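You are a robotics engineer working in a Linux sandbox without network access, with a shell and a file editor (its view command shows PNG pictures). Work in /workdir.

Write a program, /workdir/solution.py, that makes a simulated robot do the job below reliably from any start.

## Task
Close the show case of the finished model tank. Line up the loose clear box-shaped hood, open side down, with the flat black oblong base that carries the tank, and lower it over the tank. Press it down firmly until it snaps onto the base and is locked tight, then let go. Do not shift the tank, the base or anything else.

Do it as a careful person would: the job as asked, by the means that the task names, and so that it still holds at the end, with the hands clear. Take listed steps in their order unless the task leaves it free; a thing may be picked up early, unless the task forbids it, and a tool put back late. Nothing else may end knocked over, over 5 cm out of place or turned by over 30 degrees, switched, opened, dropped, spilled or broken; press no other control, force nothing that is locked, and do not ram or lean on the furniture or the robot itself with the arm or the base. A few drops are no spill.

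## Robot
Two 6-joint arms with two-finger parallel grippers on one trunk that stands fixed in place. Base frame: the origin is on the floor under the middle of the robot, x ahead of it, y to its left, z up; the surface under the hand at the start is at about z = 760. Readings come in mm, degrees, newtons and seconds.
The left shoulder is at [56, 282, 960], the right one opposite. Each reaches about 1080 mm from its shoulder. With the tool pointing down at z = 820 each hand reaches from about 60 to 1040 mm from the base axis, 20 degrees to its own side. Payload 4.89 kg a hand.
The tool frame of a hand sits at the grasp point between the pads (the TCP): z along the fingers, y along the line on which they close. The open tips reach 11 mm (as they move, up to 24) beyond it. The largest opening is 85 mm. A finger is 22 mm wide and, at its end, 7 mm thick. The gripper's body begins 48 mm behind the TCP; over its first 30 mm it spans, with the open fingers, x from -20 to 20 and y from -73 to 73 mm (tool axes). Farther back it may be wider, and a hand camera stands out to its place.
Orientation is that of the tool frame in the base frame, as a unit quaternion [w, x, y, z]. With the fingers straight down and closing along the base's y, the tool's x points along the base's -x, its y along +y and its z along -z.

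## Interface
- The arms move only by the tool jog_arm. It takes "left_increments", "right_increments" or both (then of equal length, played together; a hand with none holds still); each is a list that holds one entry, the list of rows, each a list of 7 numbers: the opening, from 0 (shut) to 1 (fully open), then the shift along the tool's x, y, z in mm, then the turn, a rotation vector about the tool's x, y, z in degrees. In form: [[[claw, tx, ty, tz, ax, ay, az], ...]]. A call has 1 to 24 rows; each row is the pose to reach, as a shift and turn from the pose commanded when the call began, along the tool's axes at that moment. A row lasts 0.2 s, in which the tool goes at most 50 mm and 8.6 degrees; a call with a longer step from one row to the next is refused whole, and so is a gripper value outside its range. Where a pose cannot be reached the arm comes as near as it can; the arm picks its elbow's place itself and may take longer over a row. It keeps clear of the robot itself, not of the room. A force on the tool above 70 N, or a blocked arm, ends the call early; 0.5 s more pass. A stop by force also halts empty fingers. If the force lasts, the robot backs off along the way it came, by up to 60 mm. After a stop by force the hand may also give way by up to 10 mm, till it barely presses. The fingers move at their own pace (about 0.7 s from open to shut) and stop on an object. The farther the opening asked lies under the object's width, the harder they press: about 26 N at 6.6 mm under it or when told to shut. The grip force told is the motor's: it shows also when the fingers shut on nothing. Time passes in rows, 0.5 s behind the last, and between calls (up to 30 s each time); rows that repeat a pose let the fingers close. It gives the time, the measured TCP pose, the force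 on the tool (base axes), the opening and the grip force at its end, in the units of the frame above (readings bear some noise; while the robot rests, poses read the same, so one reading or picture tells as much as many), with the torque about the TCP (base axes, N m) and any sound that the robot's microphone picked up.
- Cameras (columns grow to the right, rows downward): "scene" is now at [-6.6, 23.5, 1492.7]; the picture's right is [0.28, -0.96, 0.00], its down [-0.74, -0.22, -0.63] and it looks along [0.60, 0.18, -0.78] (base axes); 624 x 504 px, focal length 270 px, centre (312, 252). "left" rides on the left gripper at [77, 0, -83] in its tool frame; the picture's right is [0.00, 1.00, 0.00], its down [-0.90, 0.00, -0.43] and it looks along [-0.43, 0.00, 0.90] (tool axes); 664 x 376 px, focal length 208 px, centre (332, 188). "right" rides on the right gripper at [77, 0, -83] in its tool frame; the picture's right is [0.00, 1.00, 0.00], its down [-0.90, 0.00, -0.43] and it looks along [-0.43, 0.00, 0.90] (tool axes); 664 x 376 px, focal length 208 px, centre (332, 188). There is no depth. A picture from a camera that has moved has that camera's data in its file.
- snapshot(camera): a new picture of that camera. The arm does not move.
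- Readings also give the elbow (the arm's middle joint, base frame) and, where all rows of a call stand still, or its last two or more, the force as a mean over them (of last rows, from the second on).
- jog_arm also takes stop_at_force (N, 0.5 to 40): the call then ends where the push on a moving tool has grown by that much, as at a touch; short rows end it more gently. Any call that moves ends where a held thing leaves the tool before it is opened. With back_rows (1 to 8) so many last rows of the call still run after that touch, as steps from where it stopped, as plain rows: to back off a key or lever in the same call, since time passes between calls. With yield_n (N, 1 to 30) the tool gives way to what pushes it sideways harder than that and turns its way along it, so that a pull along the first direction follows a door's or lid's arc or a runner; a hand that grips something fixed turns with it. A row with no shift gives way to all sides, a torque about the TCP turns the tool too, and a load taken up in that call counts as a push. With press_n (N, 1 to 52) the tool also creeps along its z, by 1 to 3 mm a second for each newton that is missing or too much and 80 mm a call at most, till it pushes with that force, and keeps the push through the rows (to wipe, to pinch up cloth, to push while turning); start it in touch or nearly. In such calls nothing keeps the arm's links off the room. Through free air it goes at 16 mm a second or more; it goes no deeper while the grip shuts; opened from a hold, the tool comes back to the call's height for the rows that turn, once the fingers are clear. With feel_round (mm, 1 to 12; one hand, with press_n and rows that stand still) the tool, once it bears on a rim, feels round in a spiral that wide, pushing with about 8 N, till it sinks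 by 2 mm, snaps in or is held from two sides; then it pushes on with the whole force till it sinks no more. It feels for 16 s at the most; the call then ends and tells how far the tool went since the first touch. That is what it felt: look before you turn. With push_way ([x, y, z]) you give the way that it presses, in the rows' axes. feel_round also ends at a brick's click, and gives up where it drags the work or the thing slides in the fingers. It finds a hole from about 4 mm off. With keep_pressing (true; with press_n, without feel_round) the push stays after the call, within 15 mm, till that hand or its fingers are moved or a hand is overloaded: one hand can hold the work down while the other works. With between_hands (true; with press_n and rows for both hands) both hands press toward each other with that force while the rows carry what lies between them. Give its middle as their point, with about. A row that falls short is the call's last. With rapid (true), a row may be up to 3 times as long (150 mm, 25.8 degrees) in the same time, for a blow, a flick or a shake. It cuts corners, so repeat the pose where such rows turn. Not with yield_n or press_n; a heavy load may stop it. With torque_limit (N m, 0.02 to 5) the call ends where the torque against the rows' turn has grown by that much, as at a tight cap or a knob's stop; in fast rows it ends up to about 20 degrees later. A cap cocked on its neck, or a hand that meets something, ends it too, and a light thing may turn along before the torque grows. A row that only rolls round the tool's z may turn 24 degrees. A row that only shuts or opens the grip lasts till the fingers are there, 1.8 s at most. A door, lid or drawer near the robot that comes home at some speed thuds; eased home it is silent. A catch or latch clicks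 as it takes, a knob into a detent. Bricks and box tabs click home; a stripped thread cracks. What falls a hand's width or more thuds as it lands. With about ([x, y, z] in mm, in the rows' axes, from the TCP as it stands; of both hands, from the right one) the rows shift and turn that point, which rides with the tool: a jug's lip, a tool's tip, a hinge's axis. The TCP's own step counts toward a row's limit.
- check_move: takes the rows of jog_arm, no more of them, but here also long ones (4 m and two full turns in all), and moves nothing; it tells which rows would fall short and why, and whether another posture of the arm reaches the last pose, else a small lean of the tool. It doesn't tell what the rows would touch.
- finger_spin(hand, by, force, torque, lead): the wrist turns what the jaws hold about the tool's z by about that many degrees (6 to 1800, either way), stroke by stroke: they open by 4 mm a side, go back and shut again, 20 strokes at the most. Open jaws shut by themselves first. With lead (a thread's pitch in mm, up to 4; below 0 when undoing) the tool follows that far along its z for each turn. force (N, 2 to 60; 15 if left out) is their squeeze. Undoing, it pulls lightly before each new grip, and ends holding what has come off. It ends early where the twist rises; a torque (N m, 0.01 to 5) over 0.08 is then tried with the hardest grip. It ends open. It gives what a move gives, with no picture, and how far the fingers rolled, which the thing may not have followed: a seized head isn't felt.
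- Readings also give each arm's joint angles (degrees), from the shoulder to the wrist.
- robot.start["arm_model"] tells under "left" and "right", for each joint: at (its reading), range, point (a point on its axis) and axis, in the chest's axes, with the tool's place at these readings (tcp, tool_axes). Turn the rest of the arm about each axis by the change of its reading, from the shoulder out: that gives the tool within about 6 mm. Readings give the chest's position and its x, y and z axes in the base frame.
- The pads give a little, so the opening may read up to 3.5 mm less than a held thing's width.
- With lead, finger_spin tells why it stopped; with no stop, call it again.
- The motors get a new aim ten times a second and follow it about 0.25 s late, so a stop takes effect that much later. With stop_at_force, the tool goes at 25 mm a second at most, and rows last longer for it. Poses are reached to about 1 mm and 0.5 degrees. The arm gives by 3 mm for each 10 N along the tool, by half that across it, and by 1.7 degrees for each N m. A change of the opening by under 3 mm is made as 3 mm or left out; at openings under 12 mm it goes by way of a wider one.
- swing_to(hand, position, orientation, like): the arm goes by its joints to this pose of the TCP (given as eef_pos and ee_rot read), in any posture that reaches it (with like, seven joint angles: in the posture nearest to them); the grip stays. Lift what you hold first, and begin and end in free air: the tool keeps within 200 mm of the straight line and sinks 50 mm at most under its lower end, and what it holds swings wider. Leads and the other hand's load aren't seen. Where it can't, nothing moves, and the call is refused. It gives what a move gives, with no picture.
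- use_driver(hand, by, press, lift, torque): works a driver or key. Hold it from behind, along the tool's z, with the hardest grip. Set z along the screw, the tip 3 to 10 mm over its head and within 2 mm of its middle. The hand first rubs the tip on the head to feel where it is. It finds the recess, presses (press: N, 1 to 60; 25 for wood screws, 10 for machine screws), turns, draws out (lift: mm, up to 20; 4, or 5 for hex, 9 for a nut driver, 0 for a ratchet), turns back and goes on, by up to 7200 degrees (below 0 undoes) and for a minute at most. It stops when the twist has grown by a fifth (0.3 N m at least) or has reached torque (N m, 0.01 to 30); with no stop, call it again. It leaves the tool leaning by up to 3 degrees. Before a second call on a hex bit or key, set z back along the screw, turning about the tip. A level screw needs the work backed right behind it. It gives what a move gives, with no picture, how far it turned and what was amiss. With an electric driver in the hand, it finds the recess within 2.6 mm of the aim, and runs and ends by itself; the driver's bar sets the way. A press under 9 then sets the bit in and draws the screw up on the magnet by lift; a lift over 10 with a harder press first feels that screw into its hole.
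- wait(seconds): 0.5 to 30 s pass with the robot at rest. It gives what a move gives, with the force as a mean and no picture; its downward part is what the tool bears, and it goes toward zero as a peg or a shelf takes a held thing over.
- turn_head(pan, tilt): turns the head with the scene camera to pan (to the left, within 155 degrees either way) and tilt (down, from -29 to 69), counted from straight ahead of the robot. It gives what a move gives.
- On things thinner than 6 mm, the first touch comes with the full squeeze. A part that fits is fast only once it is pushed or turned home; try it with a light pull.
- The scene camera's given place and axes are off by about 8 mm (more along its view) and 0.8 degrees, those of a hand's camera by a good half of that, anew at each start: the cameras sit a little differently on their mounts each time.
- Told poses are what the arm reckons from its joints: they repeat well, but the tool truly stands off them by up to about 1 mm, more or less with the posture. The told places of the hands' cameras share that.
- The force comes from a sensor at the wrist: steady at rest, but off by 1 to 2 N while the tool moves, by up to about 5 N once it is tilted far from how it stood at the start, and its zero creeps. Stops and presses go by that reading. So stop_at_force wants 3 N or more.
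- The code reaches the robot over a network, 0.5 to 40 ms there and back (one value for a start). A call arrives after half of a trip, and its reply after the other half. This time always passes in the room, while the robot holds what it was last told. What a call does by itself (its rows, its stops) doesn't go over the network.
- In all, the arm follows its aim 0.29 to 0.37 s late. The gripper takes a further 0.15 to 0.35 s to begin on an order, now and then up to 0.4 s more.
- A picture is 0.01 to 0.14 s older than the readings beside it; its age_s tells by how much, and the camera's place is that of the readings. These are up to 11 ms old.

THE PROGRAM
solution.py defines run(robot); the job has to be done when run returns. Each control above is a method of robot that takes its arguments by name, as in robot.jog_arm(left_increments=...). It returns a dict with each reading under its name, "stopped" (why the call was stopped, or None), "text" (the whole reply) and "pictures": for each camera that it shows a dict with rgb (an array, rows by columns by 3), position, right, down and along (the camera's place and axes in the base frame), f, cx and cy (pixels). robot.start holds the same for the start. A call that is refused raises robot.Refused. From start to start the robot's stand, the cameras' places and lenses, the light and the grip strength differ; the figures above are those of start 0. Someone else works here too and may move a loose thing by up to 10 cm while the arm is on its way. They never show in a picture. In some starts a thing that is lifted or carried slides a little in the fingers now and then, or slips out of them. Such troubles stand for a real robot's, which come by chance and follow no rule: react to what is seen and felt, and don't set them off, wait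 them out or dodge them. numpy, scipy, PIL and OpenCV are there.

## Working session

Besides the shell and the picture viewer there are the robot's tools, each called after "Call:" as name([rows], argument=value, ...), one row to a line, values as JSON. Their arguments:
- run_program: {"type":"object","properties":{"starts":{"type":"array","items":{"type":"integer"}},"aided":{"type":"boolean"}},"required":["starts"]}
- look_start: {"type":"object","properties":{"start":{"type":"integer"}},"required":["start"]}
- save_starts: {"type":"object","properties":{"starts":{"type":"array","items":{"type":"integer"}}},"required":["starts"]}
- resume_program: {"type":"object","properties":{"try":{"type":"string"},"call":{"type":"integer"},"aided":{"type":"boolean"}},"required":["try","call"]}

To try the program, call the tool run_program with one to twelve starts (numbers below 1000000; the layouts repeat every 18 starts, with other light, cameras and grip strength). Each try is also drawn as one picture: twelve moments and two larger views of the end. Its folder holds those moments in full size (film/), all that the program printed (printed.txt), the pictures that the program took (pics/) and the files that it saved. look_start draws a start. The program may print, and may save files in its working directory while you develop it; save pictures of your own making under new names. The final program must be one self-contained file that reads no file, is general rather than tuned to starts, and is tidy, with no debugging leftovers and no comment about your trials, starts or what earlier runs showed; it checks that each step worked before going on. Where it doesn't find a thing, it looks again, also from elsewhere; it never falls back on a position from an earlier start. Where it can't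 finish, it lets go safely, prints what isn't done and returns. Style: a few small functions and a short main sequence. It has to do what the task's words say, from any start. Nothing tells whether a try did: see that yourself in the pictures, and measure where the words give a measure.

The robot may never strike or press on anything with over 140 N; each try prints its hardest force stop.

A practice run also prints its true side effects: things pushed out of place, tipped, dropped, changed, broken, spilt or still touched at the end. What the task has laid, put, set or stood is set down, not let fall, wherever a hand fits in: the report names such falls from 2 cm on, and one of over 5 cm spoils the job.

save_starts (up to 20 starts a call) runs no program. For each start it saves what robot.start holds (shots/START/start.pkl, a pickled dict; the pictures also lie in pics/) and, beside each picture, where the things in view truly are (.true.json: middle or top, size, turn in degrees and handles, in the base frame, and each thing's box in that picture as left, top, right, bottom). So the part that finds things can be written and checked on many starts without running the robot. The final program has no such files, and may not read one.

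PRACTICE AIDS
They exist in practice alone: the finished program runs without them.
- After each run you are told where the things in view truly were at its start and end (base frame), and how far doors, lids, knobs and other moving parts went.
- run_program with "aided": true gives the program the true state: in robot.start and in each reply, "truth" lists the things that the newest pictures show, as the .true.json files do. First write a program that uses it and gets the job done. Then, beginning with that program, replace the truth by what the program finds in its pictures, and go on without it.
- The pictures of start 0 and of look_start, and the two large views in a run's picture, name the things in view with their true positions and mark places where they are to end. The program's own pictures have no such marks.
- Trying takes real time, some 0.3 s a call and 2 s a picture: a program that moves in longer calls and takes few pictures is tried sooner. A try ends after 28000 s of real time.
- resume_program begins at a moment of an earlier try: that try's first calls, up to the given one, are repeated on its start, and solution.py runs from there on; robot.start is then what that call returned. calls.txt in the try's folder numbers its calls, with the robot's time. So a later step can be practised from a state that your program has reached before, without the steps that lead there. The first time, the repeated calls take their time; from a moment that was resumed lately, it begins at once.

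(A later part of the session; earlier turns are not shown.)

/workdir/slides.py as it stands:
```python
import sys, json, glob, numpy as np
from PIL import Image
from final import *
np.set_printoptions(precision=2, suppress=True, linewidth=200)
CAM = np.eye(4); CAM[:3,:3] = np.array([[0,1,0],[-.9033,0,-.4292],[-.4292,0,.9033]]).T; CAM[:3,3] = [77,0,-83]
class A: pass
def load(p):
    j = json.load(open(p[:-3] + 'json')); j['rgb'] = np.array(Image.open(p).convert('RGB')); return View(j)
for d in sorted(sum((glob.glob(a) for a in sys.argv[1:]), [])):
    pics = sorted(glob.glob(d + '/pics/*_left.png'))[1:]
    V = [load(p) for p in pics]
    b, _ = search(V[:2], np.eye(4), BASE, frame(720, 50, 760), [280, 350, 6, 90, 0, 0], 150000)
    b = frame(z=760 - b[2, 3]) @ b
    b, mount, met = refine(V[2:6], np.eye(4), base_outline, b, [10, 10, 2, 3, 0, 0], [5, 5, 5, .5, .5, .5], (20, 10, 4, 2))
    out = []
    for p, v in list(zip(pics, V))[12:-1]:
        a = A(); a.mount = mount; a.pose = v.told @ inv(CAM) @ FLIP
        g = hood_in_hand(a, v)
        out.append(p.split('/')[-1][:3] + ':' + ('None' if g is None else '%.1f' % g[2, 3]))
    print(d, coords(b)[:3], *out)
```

Call:
run_program(starts=[1051,2052,3053,4054,5055,6056,7057,8058,9059,10060,20061,30062])

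```text
start 1051: the program ran to its end; ended at 65 s after 47 calls; force stops 0; side effects: none; picture: runs/021_start1051/film.png
truly, at the start (base frame, mm): show case middle [830.0, 80.0, 766.0], turned 90.0 degrees; ink pad middle [575.0, -250.0, 768.0], turned 90.0 degrees; inspection stamp middle [540.0, -150.0, 794.0], turned 98.0 degrees; model turret middle [565.0, 283.0, 773.0], turned 91.0 degrees; masking tape middle [555.0, 165.0, 772.0], turned 110.0 degrees; model turret middle [565.0, 336.0, 773.0], turned 92.0 degrees; show case hood middle [670.0, -50.0, 786.0], turned 90.0 degrees; zero button middle [518.0, 60.0, 807.0], slid to -0.0 (shut 0.0, open 4.0); grey turret tray middle [565.0, 335.0, 768.0], turned 90.0 degrees; dusting brush middle [688.0, 205.0, 765.0], turned 94.0 degrees; model turret middle [565.0, 388.0, 773.0], turned 92.0 degrees; bench scale middle [815.0, -225.0, 769.0], turned 93.0 degrees; count button middle [518.0, 25.0, 807.0], slid to -0.0 (shut 0.0, open 5.0); tally counter middle [523.0, 40.0, 782.0], turned 90.0 degrees; model tank hull middle [809.0, 310.0, 771.0], turned 88.0 degrees; model turret middle [845.0, 80.0, 796.0], turned 90.0 degrees
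truly, at the end (base frame, mm): show case middle [831.0, 79.0, 766.0], turned 90.0 degrees; show case hood middle [831.0, 79.0, 794.0], turned 90.0 degrees; model turret middle [846.0, 79.0, 796.0], turned 90.0 degrees; finished model tank middle [816.0, 79.0, 783.0], turned 90.0 degrees; nearly empty bag of model parts middle [825.0, 196.0, 765.0]; dusting brush middle [688.0, 205.0, 765.0], turned 94.0 degrees; model tank hull middle [809.0, 310.0, 771.0], turned 88.0 degrees; bench scale tare button middle [898.0, -166.0, 779.0], slid to -0.0 (shut 0.0, open 2.0); model tank hull middle [814.0, 364.0, 771.0], turned 87.0 degrees; masking tape middle [555.0, 165.0, 772.0], turned 110.0 degrees; zero button middle [518.0, 60.0, 807.0], slid to -0.0 (shut 0.0, open 4.0); count button middle [518.0, 25.0, 807.0], slid to -0.0 (shut 0.0, open 5.0); tally counter middle [523.0, 40.0, 782.0], turned 90.0 degrees; bench scale middle [815.0, -225.0, 769.0], turned 93.0 degrees; ink pad middle [575.0, -250.0, 768.0], turned 90.0 degrees; model turret middle [565.0, 283.0, 773.0], turned 91.0 degrees
truly, parts that move: zero button slides from 0 (shut) to 4 (open) mm: -0 at the start, -0 to -0 on the way, -0 at the end; count button slides from 0 (shut) to 5 (open) mm: -0 at the start, -0 to -0 on the way, -0 at the end; bench scale tare button slides from 0 (shut) to 2 (open) mm: -0 at the start, -0 to -0 on the way, -0 at the end

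start 2052: the program ran to its end; ended at 67 s after 47 calls; force stops 0; side effects: none; picture: runs/021_start2052/film.png
truly, at the start (base frame, mm): show case middle [880.0, 80.0, 766.0], turned 90.0 degrees; masking tape middle [605.0, 165.0, 772.0], turned 110.0 degrees; zero button middle [568.0, 60.0, 807.0], slid to -0.0 (shut 0.0, open 4.0); model turret middle [615.0, 283.0, 773.0], turned 91.0 degrees; model turret middle [615.0, 336.0, 773.0], turned 92.0 degrees; count button middle [568.0, 25.0, 807.0], slid to -0.0 (shut 0.0, open 5.0); grey turret tray middle [615.0, 335.0, 768.0], turned 90.0 degrees; tally counter middle [573.0, 40.0, 782.0], turned 90.0 degrees; inspection stamp middle [590.0, -150.0, 794.0], turned 98.0 degrees; dusting brush middle [738.0, 205.0, 765.0], turned 94.0 degrees; ink pad middle [625.0, -250.0, 768.0], turned 90.0 degrees; model turret middle [615.0, 388.0, 773.0], turned 92.0 degrees; show case hood middle [720.0, -50.0, 786.0], turned 90.0 degrees; model turret middle [895.0, 80.0, 796.0], turned 90.0 degrees; model tank hull middle [859.0, 310.0, 771.0], turned 88.0 degrees; finished model tank middle [865.0, 80.0, 783.0], turned 90.0 degrees
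truly, at the end (base frame, mm): show case middle [882.0, 79.0, 766.0], turned 90.0 degrees; show case hood middle [882.0, 79.0, 794.0], turned 90.0 degrees; model turret middle [897.0, 79.0, 796.0], turned 90.0 degrees; finished model tank middle [866.0, 79.0, 783.0], turned 90.0 degrees; nearly empty bag of model parts middle [875.0, 196.0, 765.0]; dusting brush middle [738.0, 205.0, 765.0], turned 94.0 degrees; model tank hull middle [859.0, 310.0, 771.0], turned 88.0 degrees; bench scale tare button middle [948.0, -166.0, 779.0], slid to -0.0 (shut 0.0, open 2.0); model tank hull middle [864.0, 364.0, 771.0], turned 87.0 degrees; masking tape middle [605.0, 165.0, 772.0], turned 110.0 degrees; zero button middle [568.0, 60.0, 807.0], slid to -0.0 (shut 0.0, open 4.0); count button middle [568.0, 25.0, 807.0], slid to -0.0 (shut 0.0, open 5.0); tally counter middle [573.0, 40.0, 782.0], turned 90.0 degrees; bench scale middle [865.0, -225.0, 769.0], turned 93.0 degrees; inspection stamp middle [590.0, -150.0, 794.0], turned 98.0 degrees; ink pad middle [625.0, -250.0, 768.0], turned 90.0 degrees
truly, parts that move: zero button slides from 0 (shut) to 4 (open) mm: -0 at the start, -0 to -0 on the way, -0 at the end; count button slides from 0 (shut) to 5 (open) mm: -0 at the start, -0 to -0 on the way, -0 at the end; bench scale tare button slides from 0 (shut) to 2 (open) mm: -0 at the start, -0 to -0 on the way, -0 at the end

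start 3053: the program ran to its end; ended at 67 s after 47 calls; force stops 0; side effects: none; picture: runs/021_start3053/film.png
truly, at the start (base frame, mm): show case middle [830.0, 80.0, 766.0], turned 90.0 degrees; model turret middle [565.0, 336.0, 773.0], turned 92.0 degrees; model turret middle [565.0, 283.0, 773.0], turned 91.0 degrees; grey turret tray middle [565.0, 335.0, 768.0], turned 90.0 degrees; model turret middle [565.0, 388.0, 773.0], turned 92.0 degrees; dusting brush middle [688.0, 205.0, 765.0], turned 94.0 degrees; masking tape middle [555.0, 165.0, 772.0], turned 110.0 degrees; inspection stamp middle [540.0, -150.0, 794.0], turned 98.0 degrees; ink pad middle [575.0, -250.0, 768.0], turned 90.0 degrees; model tank hull middle [809.0, 310.0, 771.0], turned 88.0 degrees; model tank hull middle [814.0, 364.0, 771.0], turned 87.0 degrees; show case hood middle [670.0, -50.0, 786.0], turned 90.0 degrees; zero button middle [518.0, 60.0, 807.0], slid to -0.0 (shut 0.0, open 4.0); nearly empty bag of model parts middle [825.0, 196.0, 765.0]; foil offcut middle [692.0, 548.0, 760.0], its own corners [[720.0, 509.0, 760.0], [711.0, 593.0, 760.0], [667.0, 589.0, 760.0], [665.0, 503.0, 760.0]], 100% lying open; model tank hull middle [804.0, 499.0, 771.0], turned 85.0 degrees
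truly, at the end (base frame, mm): show case middle [831.0, 78.0, 766.0], turned 90.0 degrees; show case hood middle [831.0, 78.0, 794.0], turned 90.0 degrees; model turret middle [846.0, 78.0, 796.0], turned 90.0 degrees; finished model tank middle [816.0, 78.0, 783.0], turned 90.0 degrees; nearly empty bag of model parts middle [825.0, 196.0, 765.0]; dusting brush middle [688.0, 205.0, 765.0], turned 94.0 degrees; model tank hull middle [809.0, 310.0, 771.0], turned 88.0 degrees; bench scale tare button middle [898.0, -166.0, 779.0], slid to -0.0 (shut 0.0, open 2.0); model tank hull middle [814.0, 364.0, 771.0], turned 87.0 degrees; masking tape middle [555.0, 165.0, 772.0], turned 110.0 degrees; zero button middle [518.0, 60.0, 807.0], slid to -0.0 (shut 0.0, open 4.0); count button middle [518.0, 25.0, 807.0], slid to -0.0 (shut 0.0, open 5.0); bench scale middle [815.0, -225.0, 769.0], turned 93.0 degrees; tally counter middle [523.0, 40.0, 782.0], turned 90.0 degrees; ink pad middle [575.0, -250.0, 768.0], turned 90.0 degrees; model turret middle [565.0, 283.0, 773.0], turned 91.0 degrees
truly, parts that move: zero button slides from 0 (shut) to 4 (open) mm: -0 at the start, -0 to -0 on the way, -0 at the end; count button slides from 0 (shut) to 5 (open) mm: -0 at the start, -0 to -0 on the way, -0 at the end; bench scale tare button slides from 0 (shut) to 2 (open) mm: -0 at the start, -0 to -0 on the way, -0 at the end

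start 4054: the program ran to its end; ended at 64 s after 47 calls; force stops 0; side effects: none; picture: runs/021_start4054/film.png
truly, at the start (base frame, mm): show case middle [880.0, 80.0, 766.0], turned 90.0 degrees; zero button middle [568.0, 60.0, 807.0], slid to -0.0 (shut 0.0, open 4.0); masking tape middle [605.0, 165.0, 772.0], turned 110.0 degrees; ink pad middle [625.0, -250.0, 768.0], turned 90.0 degrees; count button middle [568.0, 25.0, 807.0], slid to -0.0 (shut 0.0, open 5.0); inspection stamp middle [590.0, -150.0, 794.0], turned 98.0 degrees; model turret middle [615.0, 283.0, 773.0], turned 91.0 degrees; tally counter middle [573.0, 40.0, 782.0], turned 90.0 degrees; model turret middle [615.0, 336.0, 773.0], turned 92.0 degrees; grey turret tray middle [615.0, 335.0, 768.0], turned 90.0 degrees; show case hood middle [720.0, -50.0, 786.0], turned 90.0 degrees; model turret middle [615.0, 388.0, 773.0], turned 92.0 degrees; dusting brush middle [738.0, 205.0, 765.0], turned 94.0 degrees; bench scale middle [865.0, -225.0, 769.0], turned 93.0 degrees; bench scale tare button middle [948.0, -166.0, 779.0], slid to -0.0 (shut 0.0, open 2.0); model turret middle [895.0, 80.0, 796.0], turned 90.0 degrees
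truly, at the end (base frame, mm): show case middle [881.0, 78.0, 766.0], turned 90.0 degrees; show case hood middle [881.0, 78.0, 794.0], turned 90.0 degrees; model turret middle [896.0, 78.0, 796.0], turned 90.0 degrees; finished model tank middle [866.0, 78.0, 783.0], turned 90.0 degrees; nearly empty bag of model parts middle [875.0, 196.0, 765.0]; dusting brush middle [738.0, 205.0, 765.0], turned 94.0 degrees; model tank hull middle [859.0, 310.0, 771.0], turned 88.0 degrees; bench scale tare button middle [948.0, -166.0, 779.0], slid to -0.0 (shut 0.0, open 2.0); masking tape middle [605.0, 165.0, 772.0], turned 110.0 degrees; model tank hull middle [864.0, 364.0, 771.0], turned 87.0 degrees; zero button middle [568.0, 60.0, 807.0], slid to -0.0 (shut 0.0, open 4.0); count button middle [568.0, 25.0, 807.0], slid to -0.0 (shut 0.0, open 5.0); bench scale middle [865.0, -225.0, 769.0], turned 93.0 degrees; tally counter middle [573.0, 40.0, 782.0], turned 90.0 degrees; model turret middle [615.0, 283.0, 773.0], turned 91.0 degrees; inspection stamp middle [590.0, -150.0, 794.0], turned 98.0 degrees
truly, parts that move: zero button slides from 0 (shut) to 4 (open) mm: -0 at the start, -0 to -0 on the way, -0 at the end; count button slides from 0 (shut) to 5 (open) mm: -0 at the start, -0 to -0 on the way, -0 at the end; bench scale tare button slides from 0 (shut) to 2 (open) mm: -0 at the start, -0 to -0 on the way, -0 at the end

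start 5055: the program ran to its end; ended at 63 s after 47 calls; force stops 0; side effects: none; picture: runs/021_start5055/film.png
truly, at the start (base frame, mm): show case middle [830.0, 80.0, 766.0], turned 90.0 degrees; dusting brush middle [688.0, 205.0, 765.0], turned 94.0 degrees; model tank hull middle [809.0, 310.0, 771.0], turned 88.0 degrees; masking tape middle [555.0, 165.0, 772.0], turned 110.0 degrees; model turret middle [565.0, 283.0, 773.0], turned 91.0 degrees; nearly empty bag of model parts middle [825.0, 196.0, 765.0]; grey turret tray middle [565.0, 335.0, 768.0], turned 90.0 degrees; model turret middle [845.0, 80.0, 796.0], turned 90.0 degrees; model turret middle [565.0, 336.0, 773.0], turned 92.0 degrees; model tank hull middle [814.0, 364.0, 771.0], turned 87.0 degrees; finished model tank middle [815.0, 80.0, 783.0], turned 90.0 degrees; inspection stamp middle [540.0, -150.0, 794.0], turned 98.0 degrees; zero button middle [518.0, 60.0, 807.0], slid to -0.0 (shut 0.0, open 4.0); model turret middle [565.0, 388.0, 773.0], turned 92.0 degrees; ink pad middle [575.0, -250.0, 768.0], turned 90.0 degrees; count button middle [518.0, 25.0, 807.0], slid to -0.0 (shut 0.0, open 5.0)
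truly, at the end (base frame, mm): show case middle [830.0, 78.0, 766.0], turned 90.0 degrees; show case hood middle [830.0, 78.0, 794.0], turned 90.0 degrees; model turret middle [845.0, 78.0, 796.0], turned 90.0 degrees; finished model tank middle [815.0, 78.0, 783.0], turned 90.0 degrees; nearly empty bag of model parts middle [825.0, 196.0, 765.0]; dusting brush middle [688.0, 205.0, 765.0], turned 94.0 degrees; model tank hull middle [809.0, 310.0, 771.0], turned 88.0 degrees; bench scale tare button middle [898.0, -166.0, 779.0], slid to -0.0 (shut 0.0, open 2.0); model tank hull middle [814.0, 364.0, 771.0], turned 87.0 degrees; masking tape middle [555.0, 165.0, 772.0], turned 110.0 degrees; zero button middle [518.0, 60.0, 807.0], slid to -0.0 (shut 0.0, open 4.0); count button middle [518.0, 25.0, 807.0], slid to -0.0 (shut 0.0, open 5.0); bench scale middle [815.0, -225.0, 769.0], turned 93.0 degrees; tally counter middle [523.0, 40.0, 782.0], turned 90.0 degrees; ink pad middle [575.0, -250.0, 768.0], turned 90.0 degrees; model turret middle [565.0, 283.0, 773.0], turned 91.0 degrees
truly, parts that move: zero button slides from 0 (shut) to 4 (open) mm: -0 at the start, -0 to -0 on the way, -0 at the end; count button slides from 0 (shut) to 5 (open) mm: -0 at the start, -0 to -0 on the way, -0 at the end; bench scale tare button slides from 0 (shut) to 2 (open) mm: -0 at the start, -0 to -0 on the way, -0 at the end

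start 6056: the program ran to its end; ended at 65 s after 47 calls; force stops 0; side effects: none; picture: runs/021_start6056/film.png
truly, at the start (base frame, mm): show case middle [880.0, 80.0, 766.0], turned 90.0 degrees; model turret middle [615.0, 283.0, 773.0], turned 91.0 degrees; inspection stamp middle [590.0, -150.0, 794.0], turned 98.0 degrees; ink pad middle [625.0, -250.0, 768.0], turned 90.0 degrees; model turret middle [615.0, 336.0, 773.0], turned 92.0 degrees; grey turret tray middle [615.0, 335.0, 768.0], turned 90.0 degrees; masking tape middle [605.0, 165.0, 772.0], turned 110.0 degrees; model turret middle [615.0, 388.0, 773.0], turned 92.0 degrees; dusting brush middle [738.0, 205.0, 765.0], turned 94.0 degrees; zero button middle [568.0, 60.0, 807.0], slid to -0.0 (shut 0.0, open 4.0); count button middle [568.0, 25.0, 807.0], slid to -0.0 (shut 0.0, open 5.0); tally counter middle [573.0, 40.0, 782.0], turned 90.0 degrees; show case hood middle [720.0, -50.0, 786.0], turned 90.0 degrees; model tank hull middle [859.0, 310.0, 771.0], turned 88.0 degrees; model tank hull middle [864.0, 364.0, 771.0], turned 87.0 degrees; nearly empty bag of model parts middle [875.0, 196.0, 765.0]
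truly, at the end (base frame, mm): show case middle [881.0, 78.0, 766.0], turned 90.0 degrees; show case hood middle [881.0, 78.0, 794.0], turned 90.0 degrees; model turret middle [896.0, 78.0, 796.0], turned 90.0 degrees; finished model tank middle [866.0, 78.0, 783.0], turned 90.0 degrees; nearly empty bag of model parts middle [875.0, 196.0, 765.0]; dusting brush middle [738.0, 205.0, 765.0], turned 94.0 degrees; model tank hull middle [859.0, 310.0, 771.0], turned 88.0 degrees; bench scale tare button middle [948.0, -166.0, 779.0], slid to -0.0 (shut 0.0, open 2.0); model tank hull middle [864.0, 364.0, 771.0], turned 87.0 degrees; masking tape middle [605.0, 165.0, 772.0], turned 110.0 degrees; zero button middle [568.0, 60.0, 807.0], slid to -0.0 (shut 0.0, open 4.0); count button middle [568.0, 25.0, 807.0], slid to -0.0 (shut 0.0, open 5.0); tally counter middle [573.0, 40.0, 782.0], turned 90.0 degrees; bench scale middle [865.0, -225.0, 769.0], turned 93.0 degrees; inspection stamp middle [590.0, -150.0, 794.0], turned 98.0 degrees; ink pad middle [625.0, -250.0, 768.0], turned 90.0 degrees
truly, parts that move: zero button slides from 0 (shut) to 4 (open) mm: -0 at the start, -0 to -0 on the way, -0 at the end; count button slides from 0 (shut) to 5 (open) mm: -0 at the start, -0 to -0 on the way, -0 at the end; bench scale tare button slides from 0 (shut) to 2 (open) mm: -0 at the start, -0 to -0 on the way, -0 at the end

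start 7057: the program ran to its end; ended at 65 s after 47 calls; force stops 0; side effects: none; picture: runs/021_start7057/film.png
truly, at the start (base frame, mm): show case middle [780.0, 80.0, 766.0], turned 90.0 degrees; inspection stamp middle [490.0, -150.0, 794.0], turned 98.0 degrees; ink pad middle [525.0, -250.0, 768.0], turned 90.0 degrees; show case hood middle [620.0, -50.0, 786.0], turned 90.0 degrees; masking tape middle [505.0, 165.0, 772.0], turned 110.0 degrees; dusting brush middle [638.0, 205.0, 765.0], turned 94.0 degrees; model turret middle [515.0, 283.0, 773.0], turned 91.0 degrees; count button middle [468.0, 25.0, 807.0], slid to -0.0 (shut 0.0, open 5.0); model turret middle [515.0, 336.0, 773.0], turned 92.0 degrees; grey turret tray middle [515.0, 335.0, 768.0], turned 90.0 degrees; zero button middle [468.0, 60.0, 807.0], slid to -0.0 (shut 0.0, open 4.0); tally counter middle [473.0, 40.0, 782.0], turned 90.0 degrees; model turret middle [515.0, 388.0, 773.0], turned 92.0 degrees; model tank hull middle [759.0, 310.0, 771.0], turned 88.0 degrees; bench scale middle [765.0, -225.0, 769.0], turned 93.0 degrees; model turret middle [795.0, 80.0, 796.0], turned 90.0 degrees
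truly, at the end (base frame, mm): show case middle [781.0, 79.0, 766.0], turned 90.0 degrees; show case hood middle [781.0, 79.0, 794.0], turned 90.0 degrees; model turret middle [796.0, 79.0, 796.0], turned 90.0 degrees; finished model tank middle [766.0, 79.0, 783.0], turned 90.0 degrees; nearly empty bag of model parts middle [775.0, 196.0, 765.0]; dusting brush middle [638.0, 205.0, 765.0], turned 94.0 degrees; model tank hull middle [759.0, 310.0, 771.0], turned 88.0 degrees; bench scale tare button middle [848.0, -166.0, 779.0], slid to -0.0 (shut 0.0, open 2.0); model tank hull middle [764.0, 364.0, 771.0], turned 87.0 degrees; masking tape middle [505.0, 165.0, 772.0], turned 110.0 degrees; zero button middle [468.0, 60.0, 807.0], slid to -0.0 (shut 0.0, open 4.0); count button middle [468.0, 25.0, 807.0], slid to -0.0 (shut 0.0, open 5.0); tally counter middle [473.0, 40.0, 782.0], turned 90.0 degrees; bench scale middle [765.0, -225.0, 769.0], turned 93.0 degrees; ink pad middle [525.0, -250.0, 768.0], turned 90.0 degrees; model turret middle [515.0, 283.0, 773.0], turned 91.0 degrees
truly, parts that move: count button slides from 0 (shut) to 5 (open) mm: -0 at the start, -0 to -0 on the way, -0 at the end; zero button slides from 0 (shut) to 4 (open) mm: -0 at the start, -0 to -0 on the way, -0 at the end; bench scale tare button slides from 0 (shut) to 2 (open) mm: -0 at the start, -0 to -0 on the way, -0 at the end

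start 8058: the program ran to its end; ended at 69 s after 52 calls; force stops 0; side effects: none; picture: runs/021_start8058/film.png
truly, at the start (base frame, mm): show case middle [780.0, 80.0, 766.0], turned 90.0 degrees; dusting brush middle [638.0, 205.0, 765.0], turned 94.0 degrees; model turret middle [515.0, 283.0, 773.0], turned 91.0 degrees; masking tape middle [505.0, 165.0, 772.0], turned 110.0 degrees; model turret middle [515.0, 336.0, 773.0], turned 92.0 degrees; grey turret tray middle [515.0, 335.0, 768.0], turned 90.0 degrees; model turret middle [515.0, 388.0, 773.0], turned 92.0 degrees; zero button middle [468.0, 60.0, 807.0], slid to -0.0 (shut 0.0, open 4.0); model tank hull middle [759.0, 310.0, 771.0], turned 88.0 degrees; count button middle [468.0, 25.0, 807.0], slid to -0.0 (shut 0.0, open 5.0); tally counter middle [473.0, 40.0, 782.0], turned 90.0 degrees; ink pad middle [525.0, -250.0, 768.0], turned 90.0 degrees; nearly empty bag of model parts middle [775.0, 196.0, 765.0]; model turret middle [795.0, 80.0, 796.0], turned 90.0 degrees; model tank hull middle [764.0, 364.0, 771.0], turned 87.0 degrees; finished model tank middle [765.0, 80.0, 783.0], turned 90.0 degrees
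truly, at the end (base frame, mm): show case middle [781.0, 79.0, 766.0], turned 90.0 degrees; show case hood middle [781.0, 79.0, 794.0], turned 90.0 degrees; model turret middle [796.0, 79.0, 796.0], turned 90.0 degrees; finished model tank middle [766.0, 79.0, 783.0], turned 90.0 degrees; nearly empty bag of model parts middle [775.0, 196.0, 765.0]; dusting brush middle [638.0, 205.0, 765.0], turned 94.0 degrees; model tank hull middle [759.0, 310.0, 771.0], turned 88.0 degrees; bench scale tare button middle [848.0, -166.0, 779.0], slid to -0.0 (shut 0.0, open 2.0); model tank hull middle [764.0, 364.0, 771.0], turned 87.0 degrees; masking tape middle [505.0, 165.0, 772.0], turned 110.0 degrees; zero button middle [468.0, 60.0, 807.0], slid to -0.0 (shut 0.0, open 4.0); count button middle [468.0, 25.0, 807.0], slid to -0.0 (shut 0.0, open 5.0); tally counter middle [473.0, 40.0, 782.0], turned 90.0 degrees; bench scale middle [765.0, -225.0, 769.0], turned 93.0 degrees; ink pad middle [525.0, -250.0, 768.0], turned 90.0 degrees; model turret middle [515.0, 283.0, 773.0], turned 91.0 degrees
truly, parts that move: zero button slides from 0 (shut) to 4 (open) mm: -0 at the start, -0 to -0 on the way, -0 at the end; count button slides from 0 (shut) to 5 (open) mm: -0 at the start, -0 to -0 on the way, -0 at the end; bench scale tare button slides from 0 (shut) to 2 (open) mm: -0 at the start, -0 to -0 on the way, -0 at the end

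start 9059: the program ran to its end; ended at 67 s after 47 calls; force stops 0; side effects: none; picture: runs/021_start9059/film.png
truly, at the start (base frame, mm): show case middle [780.0, 80.0, 766.0], turned 90.0 degrees; inspection stamp middle [490.0, -150.0, 794.0], turned 98.0 degrees; show case hood middle [620.0, -50.0, 786.0], turned 90.0 degrees; ink pad middle [525.0, -250.0, 768.0], turned 90.0 degrees; count button middle [468.0, 25.0, 807.0], slid to -0.0 (shut 0.0, open 5.0); zero button middle [468.0, 60.0, 807.0], slid to -0.0 (shut 0.0, open 4.0); masking tape middle [505.0, 165.0, 772.0], turned 110.0 degrees; model turret middle [515.0, 283.0, 773.0], turned 91.0 degrees; tally counter middle [473.0, 40.0, 782.0], turned 90.0 degrees; dusting brush middle [638.0, 205.0, 765.0], turned 94.0 degrees; model turret middle [515.0, 336.0, 773.0], turned 92.0 degrees; grey turret tray middle [515.0, 335.0, 768.0], turned 90.0 degrees; bench scale middle [765.0, -225.0, 769.0], turned 93.0 degrees; model turret middle [515.0, 388.0, 773.0], turned 92.0 degrees; model turret middle [795.0, 80.0, 796.0], turned 90.0 degrees; finished model tank middle [765.0, 80.0, 783.0], turned 90.0 degrees
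truly, at the end (base frame, mm): show case middle [781.0, 79.0, 766.0], turned 90.0 degrees; show case hood middle [781.0, 79.0, 794.0], turned 90.0 degrees; model turret middle [796.0, 79.0, 796.0], turned 90.0 degrees; finished model tank middle [766.0, 79.0, 783.0], turned 90.0 degrees; nearly empty bag of model parts middle [775.0, 196.0, 765.0]; dusting brush middle [638.0, 205.0, 765.0], turned 94.0 degrees; model tank hull middle [759.0, 310.0, 771.0], turned 88.0 degrees; bench scale tare button middle [848.0, -166.0, 779.0], slid to -0.0 (shut 0.0, open 2.0); model tank hull middle [764.0, 364.0, 771.0], turned 87.0 degrees; masking tape middle [505.0, 165.0, 772.0], turned 110.0 degrees; zero button middle [468.0, 60.0, 807.0], slid to -0.0 (shut 0.0, open 4.0); count button middle [468.0, 25.0, 807.0], slid to -0.0 (shut 0.0, open 5.0); tally counter middle [473.0, 40.0, 782.0], turned 90.0 degrees; bench scale middle [765.0, -225.0, 769.0], turned 93.0 degrees; ink pad middle [525.0, -250.0, 768.0], turned 90.0 degrees; model turret middle [515.0, 283.0, 773.0], turned 91.0 degrees
truly, parts that move: count button slides from 0 (shut) to 5 (open) mm: -0 at the start, -0 to -0 on the way, -0 at the end; zero button slides from 0 (shut) to 4 (open) mm: -0 at the start, -0 to -0 on the way, -0 at the end; bench scale tare button slides from 0 (shut) to 2 (open) mm: -0 at the start, -0 to -0 on the way, -0 at the end

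start 10060: the program ran to its end; ended at 82 s after 62 calls; force stops 0; side effects: none; picture: runs/021_start10060/film.png
truly, at the start (base frame, mm): show case middle [830.0, 80.0, 766.0], turned 90.0 degrees; inspection stamp middle [540.0, -150.0, 794.0], turned 98.0 degrees; ink pad middle [575.0, -250.0, 768.0], turned 90.0 degrees; show case hood middle [670.0, -50.0, 786.0], turned 90.0 degrees; bench scale middle [815.0, -225.0, 769.0], turned 93.0 degrees; zero button middle [518.0, 60.0, 807.0], slid to -0.0 (shut 0.0, open 4.0); masking tape middle [555.0, 165.0, 772.0], turned 110.0 degrees; count button middle [518.0, 25.0, 807.0], slid to -0.0 (shut 0.0, open 5.0); model turret middle [565.0, 283.0, 773.0], turned 91.0 degrees; tally counter middle [523.0, 40.0, 782.0], turned 90.0 degrees; model turret middle [565.0, 336.0, 773.0], turned 92.0 degrees; bench scale tare button middle [898.0, -166.0, 779.0], slid to -0.0 (shut 0.0, open 2.0); grey turret tray middle [565.0, 335.0, 768.0], turned 90.0 degrees; dusting brush middle [688.0, 205.0, 765.0], turned 94.0 degrees; model turret middle [565.0, 388.0, 773.0], turned 92.0 degrees; model turret middle [845.0, 80.0, 796.0], turned 90.0 degrees
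truly, at the end (base frame, mm): show case middle [830.0, 78.0, 766.0], turned 90.0 degrees; show case hood middle [830.0, 78.0, 794.0], turned 90.0 degrees; model turret middle [846.0, 79.0, 796.0], turned 90.0 degrees; finished model tank middle [815.0, 78.0, 783.0], turned 90.0 degrees; nearly empty bag of model parts middle [825.0, 196.0, 765.0]; dusting brush middle [688.0, 205.0, 765.0], turned 94.0 degrees; model tank hull middle [809.0, 310.0, 771.0], turned 88.0 degrees; bench scale tare button middle [898.0, -166.0, 779.0], slid to -0.0 (shut 0.0, open 2.0); model tank hull middle [814.0, 364.0, 771.0], turned 87.0 degrees; masking tape middle [555.0, 165.0, 772.0], turned 110.0 degrees; zero button middle [518.0, 60.0, 807.0], slid to -0.0 (shut 0.0, open 4.0); count button middle [518.0, 25.0, 807.0], slid to -0.0 (shut 0.0, open 5.0); tally counter middle [523.0, 40.0, 782.0], turned 90.0 degrees; bench scale middle [815.0, -225.0, 769.0], turned 93.0 degrees; ink pad middle [575.0, -250.0, 768.0], turned 90.0 degrees; model turret middle [565.0, 283.0, 773.0], turned 91.0 degrees
truly, parts that move: zero button slides from 0 (shut) to 4 (open) mm: -0 at the start, -0 to -0 on the way, -0 at the end; count button slides from 0 (shut) to 5 (open) mm: -0 at the start, -0 to -0 on the way, -0 at the end; bench scale tare button slides from 0 (shut) to 2 (open) mm: -0 at the start, -0 to -0 on the way, -0 at the end

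start 20061: the program ran to its end; ended at 67 s after 47 calls; force stops 0; side effects: none; picture: runs/021_start20061/film.png
truly, at the start (base frame, mm): show case middle [780.0, 80.0, 766.0], turned 90.0 degrees; dusting brush middle [638.0, 205.0, 765.0], turned 94.0 degrees; model tank hull middle [759.0, 310.0, 771.0], turned 88.0 degrees; model turret middle [515.0, 283.0, 773.0], turned 91.0 degrees; grey turret tray middle [515.0, 335.0, 768.0], turned 90.0 degrees; model tank hull middle [764.0, 364.0, 771.0], turned 87.0 degrees; masking tape middle [505.0, 165.0, 772.0], turned 110.0 degrees; model turret middle [515.0, 336.0, 773.0], turned 92.0 degrees; nearly empty bag of model parts middle [775.0, 196.0, 765.0]; model turret middle [795.0, 80.0, 796.0], turned 90.0 degrees; model turret middle [515.0, 388.0, 773.0], turned 92.0 degrees; finished model tank middle [765.0, 80.0, 783.0], turned 90.0 degrees; bench scale middle [765.0, -225.0, 769.0], turned 93.0 degrees; ink pad middle [525.0, -250.0, 768.0], turned 90.0 degrees; show case hood middle [620.0, -50.0, 786.0], turned 90.0 degrees; inspection stamp middle [490.0, -150.0, 794.0], turned 98.0 degrees
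truly, at the end (base frame, mm): show case middle [781.0, 79.0, 766.0], turned 90.0 degrees; show case hood middle [781.0, 79.0, 794.0], turned 90.0 degrees; model turret middle [796.0, 79.0, 796.0], turned 90.0 degrees; finished model tank middle [766.0, 79.0, 783.0], turned 90.0 degrees; nearly empty bag of model parts middle [775.0, 196.0, 765.0]; dusting brush middle [638.0, 205.0, 765.0], turned 94.0 degrees; model tank hull middle [759.0, 310.0, 771.0], turned 88.0 degrees; bench scale tare button middle [848.0, -166.0, 779.0], slid to -0.0 (shut 0.0, open 2.0); model tank hull middle [764.0, 364.0, 771.0], turned 87.0 degrees; masking tape middle [505.0, 165.0, 772.0], turned 110.0 degrees; zero button middle [468.0, 60.0, 807.0], slid to -0.0 (shut 0.0, open 4.0); count button middle [468.0, 25.0, 807.0], slid to -0.0 (shut 0.0, open 5.0); tally counter middle [473.0, 40.0, 782.0], turned 90.0 degrees; bench scale middle [765.0, -225.0, 769.0], turned 93.0 degrees; ink pad middle [525.0, -250.0, 768.0], turned 90.0 degrees; model turret middle [515.0, 283.0, 773.0], turned 91.0 degrees
truly, parts that move: count button slides from 0 (shut) to 5 (open) mm: -0 at the start, -0 to -0 on the way, -0 at the end; bench scale tare button slides from 0 (shut) to 2 (open) mm: -0 at the start, -0 to -0 on the way, -0 at the end; zero button slides from 0 (shut) to 4 (open) mm: -0 at the start, -0 to -0 on the way, -0 at the end

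start 30062: the program ran to its end; ended at 65 s after 47 calls; force stops 0; side effects: none; picture: runs/021_start30062/film.png
truly, at the start (base frame, mm): show case middle [780.0, 130.0, 766.0], turned 90.0 degrees; dusting brush middle [638.0, 255.0, 765.0], turned 94.0 degrees; masking tape middle [505.0, 215.0, 772.0], turned 110.0 degrees; model turret middle [515.0, 333.0, 773.0], turned 91.0 degrees; inspection stamp middle [490.0, -100.0, 794.0], turned 98.0 degrees; ink pad middle [525.0, -200.0, 768.0], turned 90.0 degrees; model turret middle [515.0, 386.0, 773.0], turned 92.0 degrees; grey turret tray middle [515.0, 385.0, 768.0], turned 90.0 degrees; zero button middle [468.0, 110.0, 807.0], slid to -0.0 (shut 0.0, open 4.0); model tank hull middle [759.0, 360.0, 771.0], turned 88.0 degrees; nearly empty bag of model parts middle [775.0, 246.0, 765.0]; model turret middle [795.0, 130.0, 796.0], turned 90.0 degrees; model turret middle [515.0, 438.0, 773.0], turned 92.0 degrees; show case hood middle [620.0, 0.0, 786.0], turned 90.0 degrees; count button middle [468.0, 75.0, 807.0], slid to -0.0 (shut 0.0, open 5.0); finished model tank middle [765.0, 130.0, 783.0], turned 90.0 degrees
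truly, at the end (base frame, mm): show case middle [781.0, 128.0, 766.0], turned 90.0 degrees; show case hood middle [781.0, 128.0, 794.0], turned 90.0 degrees; model turret middle [796.0, 128.0, 796.0], turned 90.0 degrees; finished model tank middle [766.0, 128.0, 783.0], turned 90.0 degrees; nearly empty bag of model parts middle [775.0, 246.0, 765.0]; dusting brush middle [638.0, 255.0, 765.0], turned 94.0 degrees; model tank hull middle [759.0, 360.0, 771.0], turned 88.0 degrees; bench scale tare button middle [848.0, -116.0, 779.0], slid to -0.0 (shut 0.0, open 2.0); model tank hull middle [764.0, 414.0, 771.0], turned 87.0 degrees; masking tape middle [505.0, 215.0, 772.0], turned 110.0 degrees; zero button middle [468.0, 110.0, 807.0], slid to -0.0 (shut 0.0, open 4.0); count button middle [468.0, 75.0, 807.0], slid to -0.0 (shut 0.0, open 5.0); bench scale middle [765.0, -175.0, 769.0], turned 93.0 degrees; tally counter middle [473.0, 90.0, 782.0], turned 90.0 degrees; model turret middle [515.0, 333.0, 773.0], turned 91.0 degrees; inspection stamp middle [490.0, -100.0, 794.0], turned 98.0 degrees
truly, parts that move: zero button slides from 0 (shut) to 4 (open) mm: -0 at the start, -0 to -0 on the way, -0 at the end; count button slides from 0 (shut) to 5 (open) mm: -0 at the start, -0 to -0 on the way, -0 at the end; bench scale tare button slides from 0 (shut) to 2 (open) mm: -0 at the start, -0 to -0 on the way, -0 at the end
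```

```bash
cd /workdir && cat runs/021_*/printed.txt | wc -c; python3 slides.py 'runs/021_*'; for s in 8058 10060; do echo == $s; sed -n '28,$p' runs/021_start$s/calls.txt | awk '{printf "%s:%s%s ", $1,$2,($4=="snapshot"?"P":"")}'; echo; done
python3 - <<'EOF'
import glob, json
from PIL import Image, ImageDraw
p = sorted(glob.glob('/workdir/runs/021_start10060/pics/*_left.png'))[13:]
for q in p: print(q[-12:], json.load(open(q[:-3]+'json'))['position'])
im = Image.new('RGB', (664*2, 376*((len(p)+1)//2)))
for i, q in enumerate(p):
    t = Image.open(q).convert('RGB'); ImageDraw.Draw(t).text((5,5), q[-12:], fill=(255,255,0)); im.paste(t, (664*(i%2), 376*(i//2)))
im.save('/workdir/m10060.png')
EOF
```

```text
0
runs/021_start10060 [829.09  80.79 760.82] 035:-32.5 041:None 043:None 045:None 048:None 053:-32.7 058:-54.0
runs/021_start1051 [829.92  80.84 760.57] 035:-33.2 040:-33.2
runs/021_start20061 [778.15  80.32 760.55] 035:-31.7 040:-31.8
runs/021_start2052 [878.36  79.55 759.29] 035:-33.0 040:-33.1
runs/021_start30062 [780.88 129.84 760.35] 035:-32.0 040:-32.1
runs/021_start3053 [830.68  81.2  759.44] 035:-33.5 040:-33.5
runs/021_start4054 [879.17  79.56 759.75] 035:-32.8 040:-38.3
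runs/021_start5055 [830.46  79.86 759.59] 034:-32.9 039:-33.0
runs/021_start6056 [879.89  79.88 759.34] 035:-33.6 040:-36.8
runs/021_start7057 [778.64  81.41 756.99] 035:-31.9 040:-31.9
runs/021_start8058 [780.19  79.3  761.17] 034:-33.2 039:-37.2 045:-44.3
runs/021_start9059 [779.66  77.88 761.95] 035:-33.3 040:-33.4
== 8058
28:34.2 29:34.2P 30:36.1 31:37.5 32:39.3 33:39.3P 34:41.9 35:45.2 36:46.4 37:47.4 38:47.4P 39:49.5 40:52.9 41:54.0 42:54.9 43:56.5 44:58.1 45:59.7 46:61.3 47:62.9 48:64.9 49:66.7 50:68.1 51:68.1P 52:69.5 
== 10060
28:35.8 29:35.8P 30:37.9 31:39.6 32:41.1 33:42.3 34:42.3P 35:43.7 36:43.7P 37:46.0 38:46.0P 39:47.4 40:47.4P 41:48.6 42:52.0 43:53.9 44:53.9P 45:56.0 46:57.4 47:59.4 48:59.4P 49:61.7 50:65.3 51:66.3 52:67.3 53:68.9 54:70.5 55:72.1 56:73.8 57:75.4 58:77.4 59:79.0 60:80.4 61:80.4P 62:81.8 
035_left.png [591.2, -48.0, 876.7]
041_left.png [552.0, 1.1, 1034.2]
043_left.png [551.3, -79.0, 1034.7]
045_left.png [591.5, -37.8, 974.4]
048_left.png [592.0, -38.2, 924.6]
053_left.png [592.7, -37.6, 876.7]
058_left.png [744.3, 81.7, 956.1]
074_left.png [752.0, 79.0, 976.4]
```

View /workdir/m10060.png

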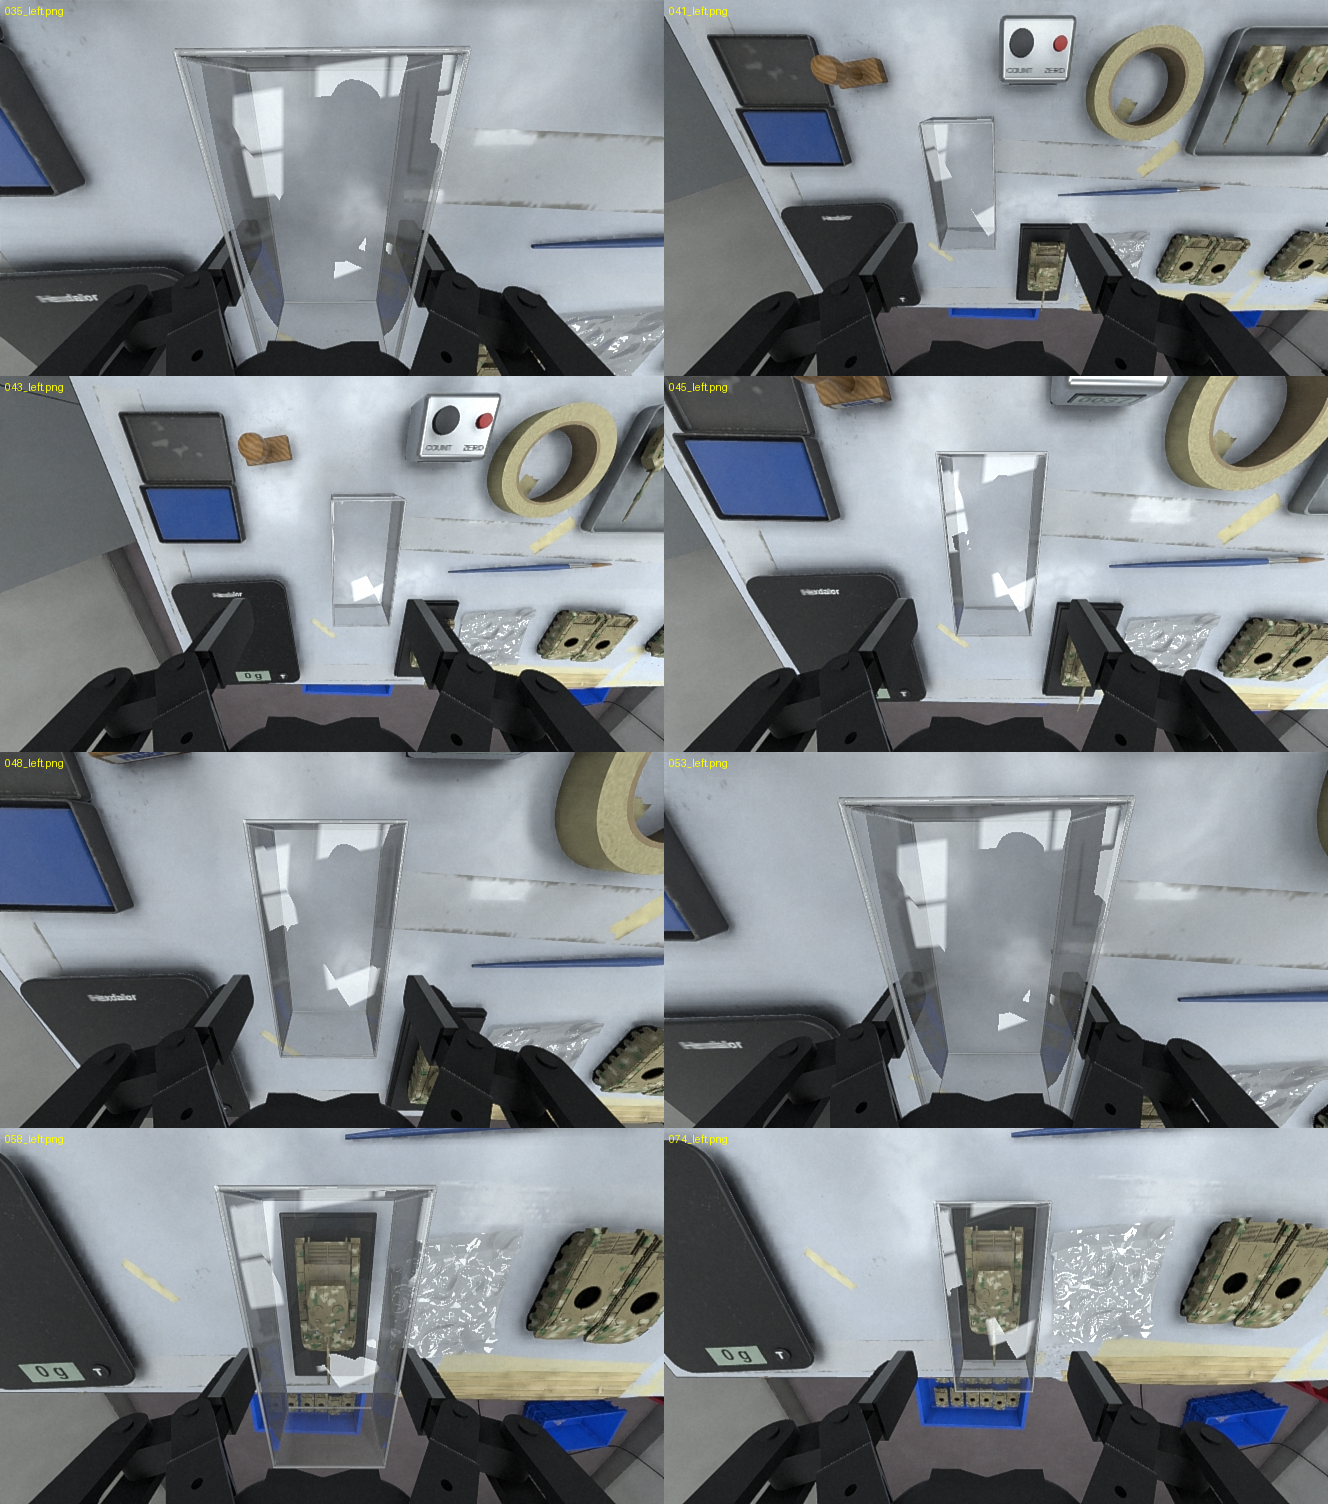

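```bash
cd /workdir && cmp solution.py final.py && cmp solution.py runs/021_start10060/solution.py && echo "solution.py is the file that was tried" && tail -14 solution.py
```

```text
solution.py is the file that was tried
        raise Unfinished("the hood was pressed down, but is not seen on the base")
    arm.move(arm.aim @ frame(z=70))


def run(robot):
    arm = Arm(robot, "left")
    try:
        Arm(robot, "right").move(PARK)
        base = find_base(arm)
        base = fit_hood(arm, base)
        let_go(arm, base)
    except (Unfinished, robot.Refused) as reason:
        set_down(arm)
        print("Closing the show case is not done:", reason)
```

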